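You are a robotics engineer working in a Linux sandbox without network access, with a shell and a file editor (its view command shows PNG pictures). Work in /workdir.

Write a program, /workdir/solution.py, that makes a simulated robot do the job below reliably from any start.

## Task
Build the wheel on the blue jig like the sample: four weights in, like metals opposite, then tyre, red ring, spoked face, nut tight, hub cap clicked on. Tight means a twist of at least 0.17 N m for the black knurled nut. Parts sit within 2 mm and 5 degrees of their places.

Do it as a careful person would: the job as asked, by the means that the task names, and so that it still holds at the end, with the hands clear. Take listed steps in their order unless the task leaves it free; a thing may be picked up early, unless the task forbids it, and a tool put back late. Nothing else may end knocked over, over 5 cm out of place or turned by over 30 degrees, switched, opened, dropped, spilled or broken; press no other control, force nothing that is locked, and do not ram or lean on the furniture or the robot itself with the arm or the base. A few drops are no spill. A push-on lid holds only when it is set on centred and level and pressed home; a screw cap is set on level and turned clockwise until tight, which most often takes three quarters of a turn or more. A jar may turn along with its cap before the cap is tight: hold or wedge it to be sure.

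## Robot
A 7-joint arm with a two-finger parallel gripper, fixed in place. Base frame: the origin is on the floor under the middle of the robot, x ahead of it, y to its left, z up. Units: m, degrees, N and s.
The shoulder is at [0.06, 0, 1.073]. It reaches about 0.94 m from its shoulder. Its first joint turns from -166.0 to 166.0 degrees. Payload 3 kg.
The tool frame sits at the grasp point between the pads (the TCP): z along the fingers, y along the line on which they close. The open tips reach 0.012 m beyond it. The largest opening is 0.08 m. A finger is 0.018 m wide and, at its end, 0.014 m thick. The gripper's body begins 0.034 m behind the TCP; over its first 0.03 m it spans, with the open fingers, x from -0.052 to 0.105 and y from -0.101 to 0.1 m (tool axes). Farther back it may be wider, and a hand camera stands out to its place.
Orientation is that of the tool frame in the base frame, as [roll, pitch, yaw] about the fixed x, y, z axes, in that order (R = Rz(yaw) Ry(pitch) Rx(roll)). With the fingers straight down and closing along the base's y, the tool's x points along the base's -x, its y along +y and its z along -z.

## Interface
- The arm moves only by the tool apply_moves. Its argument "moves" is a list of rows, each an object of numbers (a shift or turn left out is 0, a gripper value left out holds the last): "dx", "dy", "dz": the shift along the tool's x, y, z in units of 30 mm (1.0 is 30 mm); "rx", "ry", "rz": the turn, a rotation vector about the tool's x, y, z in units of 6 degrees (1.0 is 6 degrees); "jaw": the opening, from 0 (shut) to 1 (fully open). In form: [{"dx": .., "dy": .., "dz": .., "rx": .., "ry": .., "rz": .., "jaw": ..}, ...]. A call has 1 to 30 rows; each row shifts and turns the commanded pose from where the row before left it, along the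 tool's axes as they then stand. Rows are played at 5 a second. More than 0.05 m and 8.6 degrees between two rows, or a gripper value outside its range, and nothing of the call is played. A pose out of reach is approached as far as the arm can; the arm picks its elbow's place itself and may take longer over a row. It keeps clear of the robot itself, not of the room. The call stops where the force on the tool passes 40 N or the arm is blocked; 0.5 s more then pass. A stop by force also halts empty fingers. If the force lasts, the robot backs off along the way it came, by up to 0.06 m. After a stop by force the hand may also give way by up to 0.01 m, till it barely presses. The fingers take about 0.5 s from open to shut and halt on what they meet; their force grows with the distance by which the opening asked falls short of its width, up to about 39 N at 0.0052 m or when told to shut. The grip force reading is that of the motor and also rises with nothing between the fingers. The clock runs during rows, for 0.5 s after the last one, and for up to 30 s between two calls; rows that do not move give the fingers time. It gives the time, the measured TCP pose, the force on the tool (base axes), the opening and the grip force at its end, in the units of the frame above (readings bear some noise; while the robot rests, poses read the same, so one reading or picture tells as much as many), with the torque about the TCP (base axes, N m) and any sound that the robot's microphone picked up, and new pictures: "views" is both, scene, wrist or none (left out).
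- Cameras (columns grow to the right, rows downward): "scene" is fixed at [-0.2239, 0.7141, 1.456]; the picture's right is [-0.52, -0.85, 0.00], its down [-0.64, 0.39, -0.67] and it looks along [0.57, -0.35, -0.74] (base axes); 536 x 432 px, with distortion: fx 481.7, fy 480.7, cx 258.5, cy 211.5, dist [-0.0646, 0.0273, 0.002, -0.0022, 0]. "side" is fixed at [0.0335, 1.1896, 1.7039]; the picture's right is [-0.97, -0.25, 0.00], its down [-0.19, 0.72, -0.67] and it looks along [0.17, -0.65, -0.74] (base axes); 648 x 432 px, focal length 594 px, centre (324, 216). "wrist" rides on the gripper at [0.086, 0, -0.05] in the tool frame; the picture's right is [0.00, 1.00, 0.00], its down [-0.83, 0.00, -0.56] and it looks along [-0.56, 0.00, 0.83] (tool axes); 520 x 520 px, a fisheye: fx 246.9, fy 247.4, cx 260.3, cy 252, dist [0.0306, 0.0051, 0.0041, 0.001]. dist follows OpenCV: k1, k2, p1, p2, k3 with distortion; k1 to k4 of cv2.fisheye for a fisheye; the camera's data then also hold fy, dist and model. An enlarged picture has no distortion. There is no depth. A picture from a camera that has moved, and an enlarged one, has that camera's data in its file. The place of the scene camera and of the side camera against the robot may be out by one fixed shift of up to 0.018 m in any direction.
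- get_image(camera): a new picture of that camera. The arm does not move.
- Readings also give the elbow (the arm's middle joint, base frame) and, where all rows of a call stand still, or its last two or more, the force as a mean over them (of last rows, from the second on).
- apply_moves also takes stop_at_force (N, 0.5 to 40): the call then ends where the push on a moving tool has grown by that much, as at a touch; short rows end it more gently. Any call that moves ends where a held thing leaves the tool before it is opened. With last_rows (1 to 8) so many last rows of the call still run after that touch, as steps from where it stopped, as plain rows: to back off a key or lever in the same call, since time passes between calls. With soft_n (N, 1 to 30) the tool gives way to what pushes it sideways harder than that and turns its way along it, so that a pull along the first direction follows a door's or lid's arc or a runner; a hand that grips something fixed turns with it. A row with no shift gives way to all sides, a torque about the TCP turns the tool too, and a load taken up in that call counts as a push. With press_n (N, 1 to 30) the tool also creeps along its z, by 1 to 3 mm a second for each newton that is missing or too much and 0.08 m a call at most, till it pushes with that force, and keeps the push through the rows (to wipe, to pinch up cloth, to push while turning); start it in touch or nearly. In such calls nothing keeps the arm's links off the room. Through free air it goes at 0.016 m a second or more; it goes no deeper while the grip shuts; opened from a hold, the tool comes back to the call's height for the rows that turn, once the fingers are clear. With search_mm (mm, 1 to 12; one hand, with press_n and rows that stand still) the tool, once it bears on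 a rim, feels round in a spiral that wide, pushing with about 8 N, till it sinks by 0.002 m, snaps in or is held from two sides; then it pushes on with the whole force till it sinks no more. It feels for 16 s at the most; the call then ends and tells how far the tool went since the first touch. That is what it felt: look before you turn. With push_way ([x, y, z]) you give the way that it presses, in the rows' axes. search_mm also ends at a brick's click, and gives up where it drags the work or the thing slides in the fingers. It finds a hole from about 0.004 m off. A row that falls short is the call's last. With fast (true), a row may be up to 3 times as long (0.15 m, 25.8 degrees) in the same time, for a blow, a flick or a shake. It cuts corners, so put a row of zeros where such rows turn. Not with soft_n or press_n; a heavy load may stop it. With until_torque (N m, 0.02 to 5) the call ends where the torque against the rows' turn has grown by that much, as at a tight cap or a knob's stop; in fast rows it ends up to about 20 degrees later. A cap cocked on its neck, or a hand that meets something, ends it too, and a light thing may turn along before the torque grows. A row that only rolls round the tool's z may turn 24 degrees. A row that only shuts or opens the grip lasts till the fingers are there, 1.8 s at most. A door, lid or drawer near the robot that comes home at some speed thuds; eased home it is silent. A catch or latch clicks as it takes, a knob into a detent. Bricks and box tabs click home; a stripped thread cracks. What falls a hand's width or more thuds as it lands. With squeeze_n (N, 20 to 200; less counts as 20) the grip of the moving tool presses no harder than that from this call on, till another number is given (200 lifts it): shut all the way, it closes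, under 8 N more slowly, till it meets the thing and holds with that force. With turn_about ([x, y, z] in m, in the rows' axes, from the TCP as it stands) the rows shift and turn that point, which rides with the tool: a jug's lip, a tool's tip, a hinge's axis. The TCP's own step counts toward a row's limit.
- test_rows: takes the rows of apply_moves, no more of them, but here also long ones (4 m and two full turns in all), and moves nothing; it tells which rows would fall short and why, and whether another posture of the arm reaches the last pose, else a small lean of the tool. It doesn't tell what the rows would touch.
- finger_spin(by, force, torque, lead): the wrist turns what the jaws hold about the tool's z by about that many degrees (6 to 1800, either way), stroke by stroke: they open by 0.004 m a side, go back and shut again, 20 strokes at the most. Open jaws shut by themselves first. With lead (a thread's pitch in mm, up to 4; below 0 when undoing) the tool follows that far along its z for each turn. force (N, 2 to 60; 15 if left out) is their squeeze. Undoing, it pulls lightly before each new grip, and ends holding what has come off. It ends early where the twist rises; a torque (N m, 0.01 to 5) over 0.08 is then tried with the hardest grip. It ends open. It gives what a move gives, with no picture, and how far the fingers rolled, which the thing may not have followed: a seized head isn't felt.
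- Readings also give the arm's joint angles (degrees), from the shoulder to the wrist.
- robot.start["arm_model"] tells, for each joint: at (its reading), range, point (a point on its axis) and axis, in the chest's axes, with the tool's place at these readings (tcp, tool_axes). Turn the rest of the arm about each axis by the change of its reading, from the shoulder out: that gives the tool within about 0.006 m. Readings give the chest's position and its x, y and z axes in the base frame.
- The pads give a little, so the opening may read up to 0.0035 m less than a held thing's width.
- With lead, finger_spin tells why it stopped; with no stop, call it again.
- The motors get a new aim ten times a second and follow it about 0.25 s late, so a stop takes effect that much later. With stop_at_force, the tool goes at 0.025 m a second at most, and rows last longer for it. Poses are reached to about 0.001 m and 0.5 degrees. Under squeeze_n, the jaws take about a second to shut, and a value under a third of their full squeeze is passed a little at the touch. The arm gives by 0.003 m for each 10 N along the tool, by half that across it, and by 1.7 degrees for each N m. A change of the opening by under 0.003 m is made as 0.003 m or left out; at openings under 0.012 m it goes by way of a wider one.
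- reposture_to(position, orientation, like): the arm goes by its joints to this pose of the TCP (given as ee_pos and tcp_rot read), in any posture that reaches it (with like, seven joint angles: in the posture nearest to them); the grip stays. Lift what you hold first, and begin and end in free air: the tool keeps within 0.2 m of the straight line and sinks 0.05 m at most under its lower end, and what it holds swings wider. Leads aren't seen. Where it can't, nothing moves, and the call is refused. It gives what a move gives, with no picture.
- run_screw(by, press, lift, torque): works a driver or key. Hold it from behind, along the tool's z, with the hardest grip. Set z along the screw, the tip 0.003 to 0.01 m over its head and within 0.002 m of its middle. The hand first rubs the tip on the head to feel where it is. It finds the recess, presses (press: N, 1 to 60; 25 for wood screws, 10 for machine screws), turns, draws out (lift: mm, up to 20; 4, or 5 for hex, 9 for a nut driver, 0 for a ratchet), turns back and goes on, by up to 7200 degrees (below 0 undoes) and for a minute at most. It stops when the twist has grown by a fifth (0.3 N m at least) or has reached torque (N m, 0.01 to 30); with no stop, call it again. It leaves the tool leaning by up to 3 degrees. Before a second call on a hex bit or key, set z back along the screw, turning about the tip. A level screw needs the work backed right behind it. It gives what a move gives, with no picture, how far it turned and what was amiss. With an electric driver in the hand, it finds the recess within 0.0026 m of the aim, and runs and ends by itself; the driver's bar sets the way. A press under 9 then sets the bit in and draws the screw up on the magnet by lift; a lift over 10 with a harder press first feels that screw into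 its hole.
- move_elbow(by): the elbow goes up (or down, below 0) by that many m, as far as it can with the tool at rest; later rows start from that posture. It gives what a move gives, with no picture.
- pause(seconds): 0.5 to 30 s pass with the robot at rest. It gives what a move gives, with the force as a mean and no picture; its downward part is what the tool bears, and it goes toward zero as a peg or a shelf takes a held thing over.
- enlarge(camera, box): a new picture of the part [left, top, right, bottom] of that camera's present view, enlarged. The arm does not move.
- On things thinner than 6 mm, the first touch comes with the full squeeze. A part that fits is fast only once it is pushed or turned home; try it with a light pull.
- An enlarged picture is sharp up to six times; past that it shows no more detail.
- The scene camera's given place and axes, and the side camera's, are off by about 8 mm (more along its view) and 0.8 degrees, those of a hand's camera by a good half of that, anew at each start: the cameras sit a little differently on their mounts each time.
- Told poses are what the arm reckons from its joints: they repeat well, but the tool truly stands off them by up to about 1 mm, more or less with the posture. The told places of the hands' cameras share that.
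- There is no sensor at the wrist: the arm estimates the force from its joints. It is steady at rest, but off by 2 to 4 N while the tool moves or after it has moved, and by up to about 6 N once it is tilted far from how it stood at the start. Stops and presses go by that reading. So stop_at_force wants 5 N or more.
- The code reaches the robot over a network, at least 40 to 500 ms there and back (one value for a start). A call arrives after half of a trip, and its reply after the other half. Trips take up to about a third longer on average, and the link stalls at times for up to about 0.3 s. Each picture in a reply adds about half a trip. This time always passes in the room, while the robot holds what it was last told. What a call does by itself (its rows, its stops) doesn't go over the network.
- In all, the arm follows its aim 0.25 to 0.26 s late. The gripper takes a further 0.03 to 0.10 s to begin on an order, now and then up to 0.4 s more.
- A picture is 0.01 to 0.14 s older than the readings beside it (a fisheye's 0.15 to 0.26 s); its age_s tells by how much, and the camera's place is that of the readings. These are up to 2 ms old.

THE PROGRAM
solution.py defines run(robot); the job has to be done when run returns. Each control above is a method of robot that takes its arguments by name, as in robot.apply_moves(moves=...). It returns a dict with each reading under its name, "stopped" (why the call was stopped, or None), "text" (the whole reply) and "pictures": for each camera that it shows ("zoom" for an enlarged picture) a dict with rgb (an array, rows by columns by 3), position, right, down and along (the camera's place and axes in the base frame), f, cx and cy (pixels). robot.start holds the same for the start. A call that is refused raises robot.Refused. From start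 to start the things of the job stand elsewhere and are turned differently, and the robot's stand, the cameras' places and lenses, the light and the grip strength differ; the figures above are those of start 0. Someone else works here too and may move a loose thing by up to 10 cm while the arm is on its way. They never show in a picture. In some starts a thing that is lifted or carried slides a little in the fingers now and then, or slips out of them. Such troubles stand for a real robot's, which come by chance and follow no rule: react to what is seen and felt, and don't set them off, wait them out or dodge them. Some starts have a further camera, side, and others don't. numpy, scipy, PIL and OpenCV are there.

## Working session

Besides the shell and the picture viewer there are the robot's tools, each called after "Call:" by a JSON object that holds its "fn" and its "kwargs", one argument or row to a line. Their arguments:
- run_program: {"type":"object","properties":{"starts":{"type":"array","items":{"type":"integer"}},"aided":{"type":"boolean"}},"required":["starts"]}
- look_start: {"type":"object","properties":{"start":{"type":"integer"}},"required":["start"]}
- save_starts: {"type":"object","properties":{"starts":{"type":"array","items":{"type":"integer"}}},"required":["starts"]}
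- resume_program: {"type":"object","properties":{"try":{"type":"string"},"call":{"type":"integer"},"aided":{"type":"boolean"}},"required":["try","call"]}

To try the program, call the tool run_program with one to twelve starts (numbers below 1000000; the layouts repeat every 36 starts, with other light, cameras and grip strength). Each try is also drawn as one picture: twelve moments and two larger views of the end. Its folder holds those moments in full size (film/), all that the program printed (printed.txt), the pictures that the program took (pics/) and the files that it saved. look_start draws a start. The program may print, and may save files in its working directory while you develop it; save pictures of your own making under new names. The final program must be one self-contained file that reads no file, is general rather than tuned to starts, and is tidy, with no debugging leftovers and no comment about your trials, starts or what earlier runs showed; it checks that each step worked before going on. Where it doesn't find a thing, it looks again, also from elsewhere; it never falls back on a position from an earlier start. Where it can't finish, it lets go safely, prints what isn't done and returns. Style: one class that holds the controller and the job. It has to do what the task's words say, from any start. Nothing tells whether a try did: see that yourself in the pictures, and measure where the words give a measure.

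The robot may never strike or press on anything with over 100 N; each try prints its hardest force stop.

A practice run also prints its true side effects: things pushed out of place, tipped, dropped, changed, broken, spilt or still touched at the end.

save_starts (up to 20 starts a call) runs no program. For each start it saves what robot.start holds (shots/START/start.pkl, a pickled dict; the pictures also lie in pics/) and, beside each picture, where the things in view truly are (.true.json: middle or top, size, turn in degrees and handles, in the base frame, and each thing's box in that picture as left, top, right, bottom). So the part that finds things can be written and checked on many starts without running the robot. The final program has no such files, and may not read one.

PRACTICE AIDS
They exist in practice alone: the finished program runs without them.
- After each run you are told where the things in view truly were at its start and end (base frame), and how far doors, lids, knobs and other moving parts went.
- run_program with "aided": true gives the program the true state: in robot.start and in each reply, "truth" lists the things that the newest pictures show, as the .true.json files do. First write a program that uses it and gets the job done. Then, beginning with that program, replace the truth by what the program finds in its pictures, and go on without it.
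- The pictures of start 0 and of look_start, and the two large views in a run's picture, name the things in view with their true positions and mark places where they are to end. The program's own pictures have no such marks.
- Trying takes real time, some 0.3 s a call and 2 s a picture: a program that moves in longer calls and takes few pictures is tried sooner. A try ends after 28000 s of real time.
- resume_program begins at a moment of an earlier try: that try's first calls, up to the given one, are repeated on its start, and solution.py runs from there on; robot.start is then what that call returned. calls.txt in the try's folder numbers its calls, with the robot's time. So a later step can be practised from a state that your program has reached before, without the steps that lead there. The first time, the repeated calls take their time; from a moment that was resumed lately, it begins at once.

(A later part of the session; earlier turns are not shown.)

Call:
{"fn": "run_program", "kwargs": {
  "starts": [100,101,102,103,104,105,106,107,108,109,110,63],
  "aided": true
}}

```text
start 100: the program ran to its end; ended at 155 s after 86 calls; force stops 0; side effects: none; picture: runs/022_start100/film.png
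truly, at the start (base frame, m): brass wheel weight middle [0.13, 0.713, 0.763], turned -47.0 degrees; brass wheel weight middle [0.192, 0.651, 0.763], turned 74.0 degrees; steel wheel weight middle [0.183, 0.703, 0.763], turned 163.0 degrees; steel wheel weight middle [0.3, 0.708, 0.763], turned 17.0 degrees; knobbly crawler tyre middle [0.267, 0.635, 0.768], turned 0.0 degrees; red bead ring middle [0.083, 0.646, 0.754], turned -74.0 degrees; spoked wheel face middle [0.046, 0.737, 0.754], turned -101.0 degrees; black knurled nut middle [0.154, 0.609, 0.757], turned 106.0 degrees; yellow hub cap middle [0.245, 0.709, 0.755], turned -117.0 degrees
truly, at the end (base frame, m): brass wheel weight middle [0.123, 0.729, 0.756], turned 24.0 degrees; brass wheel weight middle [0.192, 0.65, 0.763], turned 74.0 degrees; steel wheel weight middle [0.184, 0.704, 0.763], turned 162.0 degrees; steel wheel weight middle [0.3, 0.708, 0.763], turned 17.0 degrees; knobbly crawler tyre middle [0.267, 0.635, 0.768], turned 1.0 degrees; red bead ring middle [0.083, 0.646, 0.754], turned -74.0 degrees; spoked wheel face middle [0.046, 0.737, 0.754], turned -93.0 degrees; black knurled nut middle [0.154, 0.609, 0.757], turned 105.0 degrees; yellow hub cap middle [0.246, 0.709, 0.755], turned -118.0 degrees; wooden weight block middle [0.257, 0.758, 0.756], turned 0.0 degrees; grey rim barrel middle [0.395, 0.72, 0.799], turned 0.0 degrees; steel parts dish middle [0.28, 0.885, 0.771], turned 0.0 degrees; fresh cell middle [0.098, 0.85, 0.759], turned 0.0 degrees; fresh cell middle [0.079, 0.85, 0.759], turned 0.0 degrees; cell tray middle [0.07, 0.85, 0.759], turned 0.0 degrees; fresh cell middle [0.06, 0.85, 0.759], turned 0.0 degrees
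truly, parts that move: parts scale tare button slides from 0 (shut) to 2 (open) mm: -0 at the start, -0 to -0 on the way, -0 at the end

start 101: the program ran to its end; ended at 176 s after 90 calls; force stops 0; side effects: none; picture: runs/022_start101/film.png
truly, at the start (base frame, m): brass wheel weight middle [0.565, 0.26, 0.763], turned -171.0 degrees; brass wheel weight middle [0.618, 0.32, 0.763], turned 58.0 degrees; steel wheel weight middle [0.557, 0.125, 0.763], turned -132.0 degrees; steel wheel weight middle [0.642, 0.265, 0.763], turned 95.0 degrees; knobbly crawler tyre middle [0.608, 0.051, 0.768], turned -14.0 degrees; red bead ring middle [0.606, 0.214, 0.754], turned -56.0 degrees; spoked wheel face middle [0.498, 0.291, 0.754], turned 179.0 degrees; black knurled nut middle [0.686, 0.175, 0.757], turned 34.0 degrees; yellow hub cap middle [0.538, 0.177, 0.755], turned 28.0 degrees; wooden weight block middle [0.718, 0.213, 0.756], turned -45.0 degrees; grey rim barrel middle [0.788, 0.088, 0.799], turned -45.0 degrees; fresh cell middle [0.671, 0.39, 0.759], turned -45.0 degrees; fresh cell middle [0.657, 0.403, 0.759], turned -45.0 degrees; fresh cell middle [0.644, 0.417, 0.759], turned -45.0 degrees
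truly, at the end (base frame, m): brass wheel weight middle [0.564, 0.26, 0.763], turned -170.0 degrees; brass wheel weight middle [0.617, 0.32, 0.763], turned 59.0 degrees; steel wheel weight middle [0.557, 0.125, 0.763], turned -132.0 degrees; steel wheel weight middle [0.643, 0.263, 0.763], turned 95.0 degrees; knobbly crawler tyre middle [0.608, 0.051, 0.768], turned -14.0 degrees; red bead ring middle [0.606, 0.213, 0.754], turned -56.0 degrees; spoked wheel face middle [0.497, 0.291, 0.754], turned 179.0 degrees; black knurled nut middle [0.686, 0.175, 0.757], turned 33.0 degrees; yellow hub cap middle [0.538, 0.177, 0.755], turned 28.0 degrees; wooden weight block middle [0.718, 0.213, 0.756], turned -45.0 degrees; fresh cell middle [0.671, 0.39, 0.759], turned -45.0 degrees; fresh cell middle [0.657, 0.403, 0.759], turned -45.0 degrees; cell tray middle [0.651, 0.41, 0.759], turned -45.0 degrees; fresh cell middle [0.644, 0.417, 0.759], turned -45.0 degrees; grey rim barrel middle [0.788, 0.088, 0.799], turned -45.0 degrees; fresh cell middle [0.63, 0.43, 0.759], turned -45.0 degrees

start 102: the program ran to its end; ended at 160 s after 91 calls; force stops 0; side effects: none; picture: runs/022_start102/film.png
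truly, at the start (base frame, m): brass wheel weight middle [0.435, 0.366, 0.763], turned -51.0 degrees; brass wheel weight middle [0.483, 0.223, 0.763], turned -14.0 degrees; steel wheel weight middle [0.512, 0.104, 0.763], turned 15.0 degrees; steel wheel weight middle [0.405, 0.34, 0.763], turned -136.0 degrees; knobbly crawler tyre middle [0.57, 0.192, 0.768], turned -61.0 degrees; red bead ring middle [0.476, 0.318, 0.754], turned -93.0 degrees; spoked wheel face middle [0.527, 0.4, 0.754], turned -42.0 degrees; black knurled nut middle [0.654, 0.109, 0.757], turned 105.0 degrees; yellow hub cap middle [0.4, 0.275, 0.755], turned -149.0 degrees; wooden weight block middle [0.647, 0.284, 0.756], turned -45.0 degrees; fresh cell middle [0.586, 0.474, 0.759], turned -45.0 degrees; fresh cell middle [0.6, 0.461, 0.759], turned -45.0 degrees; fresh cell middle [0.573, 0.488, 0.759], turned -45.0 degrees; fresh cell middle [0.56, 0.501, 0.759], turned -45.0 degrees; cell tray middle [0.58, 0.481, 0.759], turned -45.0 degrees
truly, at the end (base frame, m): brass wheel weight middle [0.436, 0.366, 0.763], turned -51.0 degrees; brass wheel weight middle [0.483, 0.223, 0.763], turned -15.0 degrees; steel wheel weight middle [0.512, 0.104, 0.763], turned 15.0 degrees; steel wheel weight middle [0.405, 0.341, 0.763], turned -135.0 degrees; knobbly crawler tyre middle [0.571, 0.194, 0.768], turned -62.0 degrees; red bead ring middle [0.477, 0.319, 0.754], turned -93.0 degrees; spoked wheel face middle [0.528, 0.401, 0.754], turned -42.0 degrees; black knurled nut middle [0.654, 0.109, 0.757], turned 106.0 degrees; yellow hub cap middle [0.401, 0.275, 0.755], turned -149.0 degrees; wooden weight block middle [0.647, 0.284, 0.756], turned -45.0 degrees; fresh cell middle [0.586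, 0.474, 0.759], turned -45.0 degrees; fresh cell middle [0.6, 0.461, 0.759], turned -45.0 degrees; fresh cell middle [0.573, 0.488, 0.759], turned -45.0 degrees; cell tray middle [0.58, 0.481, 0.759], turned -45.0 degrees; fresh cell middle [0.56, 0.501, 0.759], turned -45.0 degrees; grey rim barrel middle [0.718, 0.159, 0.799], turned -45.0 degrees
truly, parts that move: parts scale tare button slides from 0 (shut) to 2 (open) mm: -0 at the start, -0 to -0 on the way, -0 at the end

start 103: the program ran to its end; ended at 144 s after 80 calls; force stops 0; side effects: none; picture: runs/022_start103/film.png
truly, at the start (base frame, m): brass wheel weight middle [0.077, 0.701, 0.763], turned 14.0 degrees; brass wheel weight middle [0.26, 0.581, 0.763], turned 165.0 degrees; steel wheel weight middle [0.204, 0.651, 0.763], turned -7.0 degrees; steel wheel weight middle [0.168, 0.671, 0.763], turned -42.0 degrees; knobbly crawler tyre middle [0.282, 0.663, 0.768], turned -8.0 degrees; red bead ring middle [0.067, 0.643, 0.754], turned 91.0 degrees; spoked wheel face middle [0.137, 0.76, 0.754], turned -11.0 degrees; black knurled nut middle [0.396, 0.805, 0.757], turned 133.0 degrees; yellow hub cap middle [0.307, 0.561, 0.755], turned -118.0 degrees; wooden weight block middle [0.257, 0.758, 0.756], turned 0.0 degrees; grey rim barrel middle [0.395, 0.72, 0.799], turned 0.0 degrees; fresh cell middle [0.098, 0.85, 0.759], turned 0.0 degrees; fresh cell middle [0.079, 0.85, 0.759], turned 0.0 degrees; fresh cell middle [0.06, 0.85, 0.759], turned 0.0 degrees; cell tray middle [0.07, 0.85, 0.759], turned 0.0 degrees; fresh cell middle [0.041, 0.85, 0.759], turned 0.0 degrees
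truly, at the end (base frame, m): brass wheel weight middle [0.078, 0.701, 0.763], turned 14.0 degrees; brass wheel weight middle [0.261, 0.581, 0.763], turned 166.0 degrees; steel wheel weight middle [0.204, 0.651, 0.763], turned -7.0 degrees; steel wheel weight middle [0.17, 0.671, 0.763], turned -42.0 degrees; knobbly crawler tyre middle [0.282, 0.663, 0.768], turned -8.0 degrees; red bead ring middle [0.068, 0.643, 0.754], turned 90.0 degrees; spoked wheel face middle [0.136, 0.76, 0.754], turned -10.0 degrees; black knurled nut middle [0.396, 0.805, 0.757], turned 133.0 degrees; yellow hub cap middle [0.306, 0.561, 0.755], turned -119.0 degrees; grey rim barrel middle [0.395, 0.72, 0.799], turned 0.0 degrees; wooden weight block middle [0.257, 0.758, 0.756], turned 0.0 degrees; sample sign middle [0.56, 0.675, 0.763], turned 0.0 degrees; steel parts dish middle [0.28, 0.885, 0.771], turned 0.0 degrees; finished sample wheel middle [0.56, 0.77, 0.788], turned 0.0 degrees; fresh cell middle [0.098, 0.85, 0.759], turned 0.0 degrees; fresh cell middle [0.079, 0.85, 0.759], turned 0.0 degrees

start 104: the program ran to its end; ended at 159 s after 90 calls; force stops 0; side effects: none; picture: runs/022_start104/film.png
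truly, at the start (base frame, m): brass wheel weight middle [0.372, 0.589, 0.763], turned 57.0 degrees; brass wheel weight middle [0.141, 0.507, 0.763], turned 133.0 degrees; steel wheel weight middle [0.219, 0.494, 0.763], turned 161.0 degrees; steel wheel weight middle [0.3, 0.548, 0.763], turned 111.0 degrees; knobbly crawler tyre middle [0.388, 0.473, 0.768], turned -8.0 degrees; red bead ring middle [0.195, 0.564, 0.754], turned -90.0 degrees; spoked wheel face middle [0.189, 0.645, 0.754], turned -167.0 degrees; black knurled nut middle [0.532, 0.455, 0.757], turned 148.0 degrees; yellow hub cap middle [0.278, 0.504, 0.755], turned -75.0 degrees; wooden weight block middle [0.357, 0.658, 0.756], turned 0.0 degrees; fresh cell middle [0.198, 0.75, 0.759], turned 0.0 degrees; fresh cell middle [0.179, 0.75, 0.759], turned 0.0 degrees; fresh cell middle [0.16, 0.75, 0.759], turned 0.0 degrees; cell tray middle [0.17, 0.75, 0.759], turned 0.0 degrees; fresh cell middle [0.141, 0.75, 0.759], turned 0.0 degrees; grey rim barrel middle [0.495, 0.62, 0.799], turned 0.0 degrees
truly, at the end (base frame, m): brass wheel weight middle [0.372, 0.589, 0.763], turned 58.0 degrees; brass wheel weight middle [0.142, 0.508, 0.763], turned 132.0 degrees; steel wheel weight middle [0.219, 0.494, 0.763], turned 161.0 degrees; steel wheel weight middle [0.299, 0.547, 0.763], turned 111.0 degrees; knobbly crawler tyre middle [0.389, 0.474, 0.768], turned -8.0 degrees; red bead ring middle [0.195, 0.564, 0.754], turned -89.0 degrees; spoked wheel face middle [0.188, 0.645, 0.754], turned -168.0 degrees; black knurled nut middle [0.533, 0.456, 0.757], turned 148.0 degrees; yellow hub cap middle [0.279, 0.505, 0.755], turned -75.0 degrees; wooden weight block middle [0.357, 0.658,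 0.756], turned 0.0 degrees; grey rim barrel middle [0.495, 0.62, 0.799], turned 0.0 degrees; fresh cell middle [0.198, 0.75, 0.759], turned 0.0 degrees; fresh cell middle [0.179, 0.75, 0.759], turned 0.0 degrees; cell tray middle [0.17, 0.75, 0.759], turned 0.0 degrees; fresh cell middle [0.16, 0.75, 0.759], turned 0.0 degrees; fresh cell middle [0.141, 0.75, 0.759], turned 0.0 degrees
truly, parts that move: parts scale tare button slides from 0 (shut) to 2 (open) mm: -0 at the start, -0 to -0 on the way, -0 at the end

start 105: the program ran to its end; ended at 134 s after 80 calls; force stops 0; side effects: none; picture: runs/022_start105/film.png
truly, at the start (base frame, m): brass wheel weight middle [0.324, 0.597, 0.763], turned 53.0 degrees; brass wheel weight middle [0.323, 0.682, 0.763], turned -128.0 degrees; steel wheel weight middle [0.273, 0.664, 0.763], turned -25.0 degrees; steel wheel weight middle [0.429, 0.686, 0.763], turned -45.0 degrees; knobbly crawler tyre middle [0.438, 0.544, 0.768], turned 1.0 degrees; red bead ring middle [0.259, 0.485, 0.754], turned -112.0 degrees; spoked wheel face middle [0.266, 0.609, 0.754], turned 173.0 degrees; black knurled nut middle [0.559, 0.727, 0.757], turned -89.0 degrees; yellow hub cap middle [0.357, 0.519, 0.755], turned -81.0 degrees; brake knob middle [-0.074, 0.766, 0.909], turned to -0.0 degrees (shut -120.0, open 120.0)
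truly, at the end (base frame, m): brass wheel weight middle [0.323, 0.597, 0.763], turned 53.0 degrees; brass wheel weight middle [0.322, 0.682, 0.763], turned -129.0 degrees; steel wheel weight middle [0.273, 0.665, 0.763], turned -26.0 degrees; steel wheel weight middle [0.428, 0.685, 0.763], turned -45.0 degrees; knobbly crawler tyre middle [0.438, 0.544, 0.768], turned 2.0 degrees; red bead ring middle [0.259, 0.485, 0.754], turned -112.0 degrees; spoked wheel face middle [0.267, 0.61, 0.754], turned 173.0 degrees; black knurled nut middle [0.559, 0.727, 0.757], turned -89.0 degrees; yellow hub cap middle [0.357, 0.52, 0.755], turned -80.0 degrees; wooden weight block middle [0.407, 0.658, 0.756], turned 0.0 degrees; grey rim barrel middle [0.545, 0.62, 0.799], turned 0.0 degrees; fresh cell middle [0.248, 0.75, 0.759], turned 0.0 degrees; fresh cell middle [0.229, 0.75, 0.759], turned 0.0 degrees; cell tray middle [0.22, 0.75, 0.759], turned 0.0 degrees; fresh cell middle [0.211, 0.75, 0.759], turned 0.0 degrees; steel parts dish middle [0.43, 0.785, 0.771], turned 0.0 degrees
truly, parts that move: brake knob turns from -120 (shut) to 120 (open) degrees: -0 at the start, -0 to -0 on the way, -0 at the end

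start 106: the program ran to its end; ended at 119 s after 71 calls; force stops 0; side effects: none; picture: runs/022_start106/film.png
truly, at the start (base frame, m): brass wheel weight middle [0.441, 0.614, 0.763], turned 143.0 degrees; brass wheel weight middle [0.34, 0.575, 0.763], turned -106.0 degrees; steel wheel weight middle [0.406, 0.594, 0.763], turned -96.0 degrees; steel wheel weight middle [0.32, 0.529, 0.763], turned 167.0 degrees; knobbly crawler tyre middle [0.393, 0.472, 0.768], turned -1.0 degrees; red bead ring middle [0.231, 0.551, 0.754], turned -121.0 degrees; spoked wheel face middle [0.273, 0.668, 0.754], turned -91.0 degrees; black knurled nut middle [0.636, 0.585, 0.757], turned -140.0 degrees; yellow hub cap middle [0.524, 0.463, 0.755], turned -70.0 degrees
truly, at the end (base frame, m): brass wheel weight middle [0.441, 0.614, 0.763], turned 144.0 degrees; brass wheel weight middle [0.34, 0.575, 0.763], turned -106.0 degrees; steel wheel weight middle [0.406, 0.594, 0.763], turned -97.0 degrees; steel wheel weight middle [0.32, 0.529, 0.763], turned 170.0 degrees; knobbly crawler tyre middle [0.392, 0.472, 0.768], turned -1.0 degrees; red bead ring middle [0.232, 0.55, 0.754], turned -121.0 degrees; spoked wheel face middle [0.213, 0.629, 0.754], turned -97.0 degrees; black knurled nut middle [0.636, 0.585, 0.757], turned -140.0 degrees; yellow hub cap middle [0.523, 0.462, 0.755], turned -70.0 degrees; grey rim barrel middle [0.545, 0.62, 0.799], turned 0.0 degrees; sample sign middle [0.71, 0.575, 0.763], turned 0.0 degrees; wooden weight block middle [0.407, 0.658, 0.756], turned 0.0 degrees; finished sample wheel middle [0.71, 0.67, 0.788], turned 0.0 degrees; steel parts dish middle [0.43, 0.785, 0.771], turned 0.0 degrees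; parts scale tare button middle [0.705, 0.784, 0.769], slid to -0.0 (shut 0.0, open 0.002); fresh cell middle [0.248, 0.75, 0.759], turned 0.0 degrees
truly, parts that move: parts scale tare button slides from 0 (shut) to 2 (open) mm: -0 at the start, -0 to -0 on the way, -0 at the end

start 107: the program ran to its end; ended at 164 s after 90 calls; force stops 0; side effects: none; picture: runs/022_start107/film.png
truly, at the start (base frame, m): brass wheel weight middle [0.603, 0.371, 0.763], turned -11.0 degrees; brass wheel weight middle [0.575, 0.274, 0.763], turned -47.0 degrees; steel wheel weight middle [0.62, 0.249, 0.763], turned 116.0 degrees; steel wheel weight middle [0.516, 0.318, 0.763], turned 82.0 degrees; knobbly crawler tyre middle [0.57, 0.164, 0.768], turned -32.0 degrees; red bead ring middle [0.4, 0.307, 0.754], turned 86.0 degrees; spoked wheel face middle [0.507, 0.41, 0.754], turned -134.0 degrees; black knurled nut middle [0.612, 0.079, 0.757], turned 67.0 degrees; yellow hub cap middle [0.505, 0.232, 0.755], turned 32.0 degrees; wooden weight block middle [0.647, 0.284, 0.756], turned -45.0 degrees; grey rim barrel middle [0.718, 0.159, 0.799], turned -45.0 degrees; fresh cell middle [0.6, 0.461, 0.759], turned -45.0 degrees; fresh cell middle [0.586, 0.474, 0.759], turned -45.0 degrees; cell tray middle [0.58, 0.481, 0.759], turned -45.0 degrees; fresh cell middle [0.573, 0.488, 0.759], turned -45.0 degrees; steel parts dish middle [0.753, 0.357, 0.771], turned -45.0 degrees
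truly, at the end (base frame, m): brass wheel weight middle [0.604, 0.369, 0.763], turned -10.0 degrees; brass wheel weight middle [0.575, 0.273, 0.763], turned -47.0 degrees; steel wheel weight middle [0.619, 0.248, 0.763], turned 146.0 degrees; steel wheel weight middle [0.516, 0.317, 0.763], turned 82.0 degrees; knobbly crawler tyre middle [0.57, 0.164, 0.768], turned -30.0 degrees; red bead ring middle [0.4, 0.307, 0.754], turned 83.0 degrees; spoked wheel face middle [0.506, 0.41, 0.754], turned -134.0 degrees; black knurled nut middle [0.612, 0.078, 0.757], turned 66.0 degrees; yellow hub cap middle [0.505, 0.231, 0.755], turned 32.0 degrees; wooden weight block middle [0.647, 0.284, 0.756], turned -45.0 degrees; grey rim barrel middle [0.718, 0.159, 0.799], turned -45.0 degrees; fresh cell middle [0.6, 0.461, 0.759], turned -45.0 degrees; fresh cell middle [0.586, 0.474, 0.759], turned -45.0 degrees; cell tray middle [0.58, 0.481, 0.759], turned -45.0 degrees; fresh cell middle [0.573, 0.488, 0.759], turned -45.0 degrees; fresh cell middle [0.56, 0.501, 0.759], turned -45.0 degrees

start 108: the program ran to its end; ended at 160 s after 87 calls; force stops 0; side effects: none; picture: runs/022_start108/film.png
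truly, at the start (base frame, m): brass wheel weight middle [0.173, 0.458, 0.763], turned -21.0 degrees; brass wheel weight middle [0.138, 0.459, 0.763], turned -23.0 degrees; steel wheel weight middle [0.09, 0.588, 0.763], turned 64.0 degrees; steel wheel weight middle [0.076, 0.662, 0.763], turned -133.0 degrees; knobbly crawler tyre middle [0.269, 0.558, 0.768], turned 152.0 degrees; red bead ring middle [0.124, 0.526, 0.754], turned 13.0 degrees; spoked wheel face middle [0.149, 0.605, 0.754], turned 4.0 degrees; black knurled nut middle [0.396, 0.509, 0.757], turned 124.0 degrees; yellow hub cap middle [0.43, 0.441, 0.755], turned -138.0 degrees; brake knob middle [-0.224, 0.766, 0.909], turned to -0.0 degrees (shut -120.0, open 120.0)
truly, at the end (base frame, m): brass wheel weight middle [0.173, 0.459, 0.763], turned -22.0 degrees; brass wheel weight middle [0.139, 0.46, 0.763], turned -23.0 degrees; steel wheel weight middle [0.09, 0.588, 0.763], turned 64.0 degrees; steel wheel weight middle [0.077, 0.663, 0.763], turned -134.0 degrees; knobbly crawler tyre middle [0.27, 0.558, 0.768], turned 157.0 degrees; red bead ring middle [0.126, 0.528, 0.754], turned 12.0 degrees; spoked wheel face middle [0.148, 0.605, 0.754], turned 4.0 degrees; black knurled nut middle [0.396, 0.51, 0.757], turned 123.0 degrees; yellow hub cap middle [0.43, 0.441, 0.755], turned -138.0 degrees; grey rim barrel middle [0.395, 0.62, 0.799], turned 0.0 degrees; sample sign middle [0.56, 0.575, 0.763], turned 0.0 degrees; finished sample wheel middle [0.56, 0.67, 0.788], turned 0.0 degrees; wooden weight block middle [0.257, 0.658, 0.756], turned 0.0 degrees; parts scale tare button middle [0.555, 0.784, 0.769], slid to -0.0 (shut 0.0, open 0.002); steel parts dish middle [0.28, 0.785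, 0.771], turned 0.0 degrees; parts scale middle [0.5, 0.87, 0.759], turned 0.0 degrees
truly, parts that move: brake knob turns from -120 (shut) to 120 (open) degrees: -0 at the start, -0 to -0 on the way, -0 at the end; parts scale tare button slides from 0 (shut) to 2 (open) mm: -0 at the start, -0 to -0 on the way, -0 at the end

start 109: the program ran to its end; ended at 158 s after 90 calls; force stops 0; side effects: none; picture: runs/022_start109/film.png
truly, at the start (base frame, m): brass wheel weight middle [0.227, 0.646, 0.763], turned 71.0 degrees; brass wheel weight middle [0.299, 0.497, 0.763], turned -95.0 degrees; steel wheel weight middle [0.225, 0.506, 0.763], turned 137.0 degrees; steel wheel weight middle [0.245, 0.738, 0.763], turned -11.0 degrees; knobbly crawler tyre middle [0.385, 0.615, 0.768], turned -80.0 degrees; red bead ring middle [0.216, 0.569, 0.754], turned -8.0 degrees; spoked wheel face middle [0.178, 0.675, 0.754], turned -1.0 degrees; black knurled nut middle [0.359, 0.506, 0.757], turned -37.0 degrees; yellow hub cap middle [0.514, 0.504, 0.755], turned -160.0 degrees; brake knob middle [-0.124, 0.816, 0.909], turned to -0.0 degrees (shut -120.0, open 120.0); steering rate knob middle [-0.143, 0.828, 0.919], turned to -0.0 degrees (shut -120.0, open 120.0); steering trim knob middle [-0.162, 0.839, 0.929], turned to -0.0 degrees (shut -120.0, open 120.0); throttle rate knob middle [-0.133, 0.844, 0.919], turned to -0.0 degrees (shut -120.0, open 120.0); throttle trim knob middle [-0.153, 0.856, 0.929], turned to -0.0 degrees (shut -120.0, open 120.0); bind button middle [-0.195, 0.845, 0.899], slid to -0.0 (shut 0.0, open 0.002); transmitter middle [-0.17, 0.855, 0.846], turned -31.0 degrees
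truly, at the end (base frame, m): brass wheel weight middle [0.228, 0.647, 0.763], turned 71.0 degrees; brass wheel weight middle [0.298, 0.498, 0.763], turned -95.0 degrees; steel wheel weight middle [0.225, 0.506, 0.763], turned 137.0 degrees; steel wheel weight middle [0.243, 0.738, 0.763], turned -10.0 degrees; knobbly crawler tyre middle [0.384, 0.616, 0.768], turned -80.0 degrees; red bead ring middle [0.216, 0.57, 0.754], turned -8.0 degrees; spoked wheel face middle [0.179, 0.677, 0.754], turned 0.0 degrees; black knurled nut middle [0.358, 0.507, 0.757], turned -37.0 degrees; yellow hub cap middle [0.514, 0.505, 0.755], turned -160.0 degrees; grey rim barrel middle [0.495, 0.67, 0.799], turned 0.0 degrees; sample sign middle [0.66, 0.625, 0.763], turned 0.0 degrees; finished sample wheel middle [0.66, 0.72, 0.788], turned 0.0 degrees; wooden weight block middle [0.357, 0.708, 0.756], turned 0.0 degrees; steel parts dish middle [0.38, 0.835, 0.771], turned 0.0 degrees; parts scale tare button middle [0.655, 0.834, 0.769], slid to -0.0 (shut 0.0, open 0.002); parts scale middle [0.6, 0.92, 0.759], turned 0.0 degrees
truly, parts that move: brake knob turns from -120 (shut) to 120 (open) degrees: -0 at the start, -0 to -0 on the way, -0 at the end; steering rate knob turns from -120 (shut) to 120 (open) degrees: -0 at the start, -0 to -0 on the way, -0 at the end; steering trim knob turns from -120 (shut) to 120 (open) degrees: -0 at the start, -0 to -0 on the way, -0 at the end; throttle rate knob turns from -120 (shut) to 120 (open) degrees: -0 at the start, -0 to -0 on the way, -0 at the end; throttle trim knob turns from -120 (shut) to 120 (open) degrees: -0 at the start, -0 to -0 on the way, -0 at the end; bind button slides from 0 (shut) to 2 (open) mm: -0 at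 the start, -0 to -0 on the way, -0 at the end; parts scale tare button slides from 0 (shut) to 2 (open) mm: -0 at the start, -0 to -0 on the way, -0 at the end

start 110: the program ran to its end; ended at 155 s after 90 calls; force stops 0; side effects: none; picture: runs/022_start110/film.png
truly, at the start (base frame, m): brass wheel weight middle [0.038, 0.423, 0.763], turned 107.0 degrees; brass wheel weight middle [0.202, 0.397, 0.763], turned -120.0 degrees; steel wheel weight middle [0.021, 0.467, 0.763], turned 118.0 degrees; steel wheel weight middle [0.174, 0.435, 0.763], turned 39.0 degrees; knobbly crawler tyre middle [0.226, 0.511, 0.768], turned -89.0 degrees; red bead ring middle [0.118, 0.426, 0.754], turned 8.0 degrees; spoked wheel face middle [0.127, 0.546, 0.754], turned -107.0 degrees; black knurled nut middle [0.309, 0.446, 0.757], turned -159.0 degrees; yellow hub cap middle [0.384, 0.413, 0.755], turned 64.0 degrees; sample sign middle [0.51, 0.525, 0.763], turned 0.0 degrees; grey rim barrel middle [0.345, 0.57, 0.799], turned 0.0 degrees
truly, at the end (base frame, m): brass wheel weight middle [0.038, 0.422, 0.763], turned 107.0 degrees; brass wheel weight middle [0.202, 0.397, 0.763], turned -120.0 degrees; steel wheel weight middle [0.022, 0.467, 0.763], turned 114.0 degrees; steel wheel weight middle [0.175, 0.436, 0.763], turned 37.0 degrees; knobbly crawler tyre middle [0.227, 0.511, 0.768], turned -90.0 degrees; red bead ring middle [0.118, 0.426, 0.754], turned 8.0 degrees; spoked wheel face middle [0.127, 0.546, 0.754], turned -107.0 degrees; black knurled nut middle [0.31, 0.445, 0.757], turned -158.0 degrees; yellow hub cap middle [0.385, 0.413, 0.755], turned 65.0 degrees; grey rim barrel middle [0.345, 0.57, 0.799],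 turned 0.0 degrees; sample sign middle [0.51, 0.525, 0.763], turned 0.0 degrees; finished sample wheel middle [0.51, 0.62, 0.788], turned 0.0 degrees; wooden weight block middle [0.207, 0.608, 0.756], turned 0.0 degrees; parts scale tare button middle [0.505, 0.734, 0.769], slid to -0.0 (shut 0.0, open 0.002); steel parts dish middle [0.23, 0.735, 0.771], turned 0.0 degrees; parts scale middle [0.45, 0.82, 0.759], turned 0.0 degrees
truly, parts that move: parts scale tare button slides from 0 (shut) to 2 (open) mm: -0 at the start, -0 to -0 on the way, -0 at the end

start 63: the program ran to its end; ended at 155 s after 76 calls; force stops 0; side effects: none; picture: runs/022_start63/film.png
truly, at the start (base frame, m): brass wheel weight middle [0.312, 0.684, 0.763], turned 133.0 degrees; brass wheel weight middle [0.346, 0.623, 0.763], turned -21.0 degrees; steel wheel weight middle [0.381, 0.709, 0.763], turned 151.0 degrees; steel wheel weight middle [0.458, 0.758, 0.767], turned 0.0 degrees; knobbly crawler tyre middle [0.421, 0.629, 0.768], turned 5.0 degrees; red bead ring middle [0.273, 0.574, 0.754], turned -64.0 degrees; spoked wheel face middle [0.288, 0.749, 0.754], turned 60.0 degrees; black knurled nut middle [0.235, 0.68, 0.757], turned -94.0 degrees; yellow hub cap middle [0.374, 0.542, 0.755], turned -100.0 degrees
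truly, at the end (base frame, m): brass wheel weight middle [0.312, 0.685, 0.763], turned 145.0 degrees; brass wheel weight middle [0.364, 0.609, 0.756], turned 48.0 degrees; steel wheel weight middle [0.381, 0.709, 0.763], turned 152.0 degrees; steel wheel weight middle [0.458, 0.758, 0.767], turned 0.0 degrees; knobbly crawler tyre middle [0.422, 0.63, 0.768], turned 5.0 degrees; red bead ring middle [0.277, 0.556, 0.754], turned -60.0 degrees; spoked wheel face middle [0.295, 0.647, 0.754], turned 62.0 degrees; black knurled nut middle [0.235, 0.68, 0.757], turned -93.0 degrees; yellow hub cap middle [0.373, 0.543, 0.755], turned -100.0 degrees; wooden weight block middle [0.407, 0.758, 0.756], turned 0.0 degrees; grey rim barrel middle [0.545, 0.72, 0.799], turned 0.0 degrees; fresh cell middle [0.248, 0.85, 0.759], turned 0.0 degrees; fresh cell middle [0.229, 0.85, 0.759], turned 0.0 degrees; cell tray middle [0.22, 0.85, 0.759], turned 0.0 degrees; steel parts dish middle [0.43, 0.885, 0.771], turned 0.0 degrees; fresh cell middle [0.211, 0.85, 0.759], turned 0.0 degrees
```

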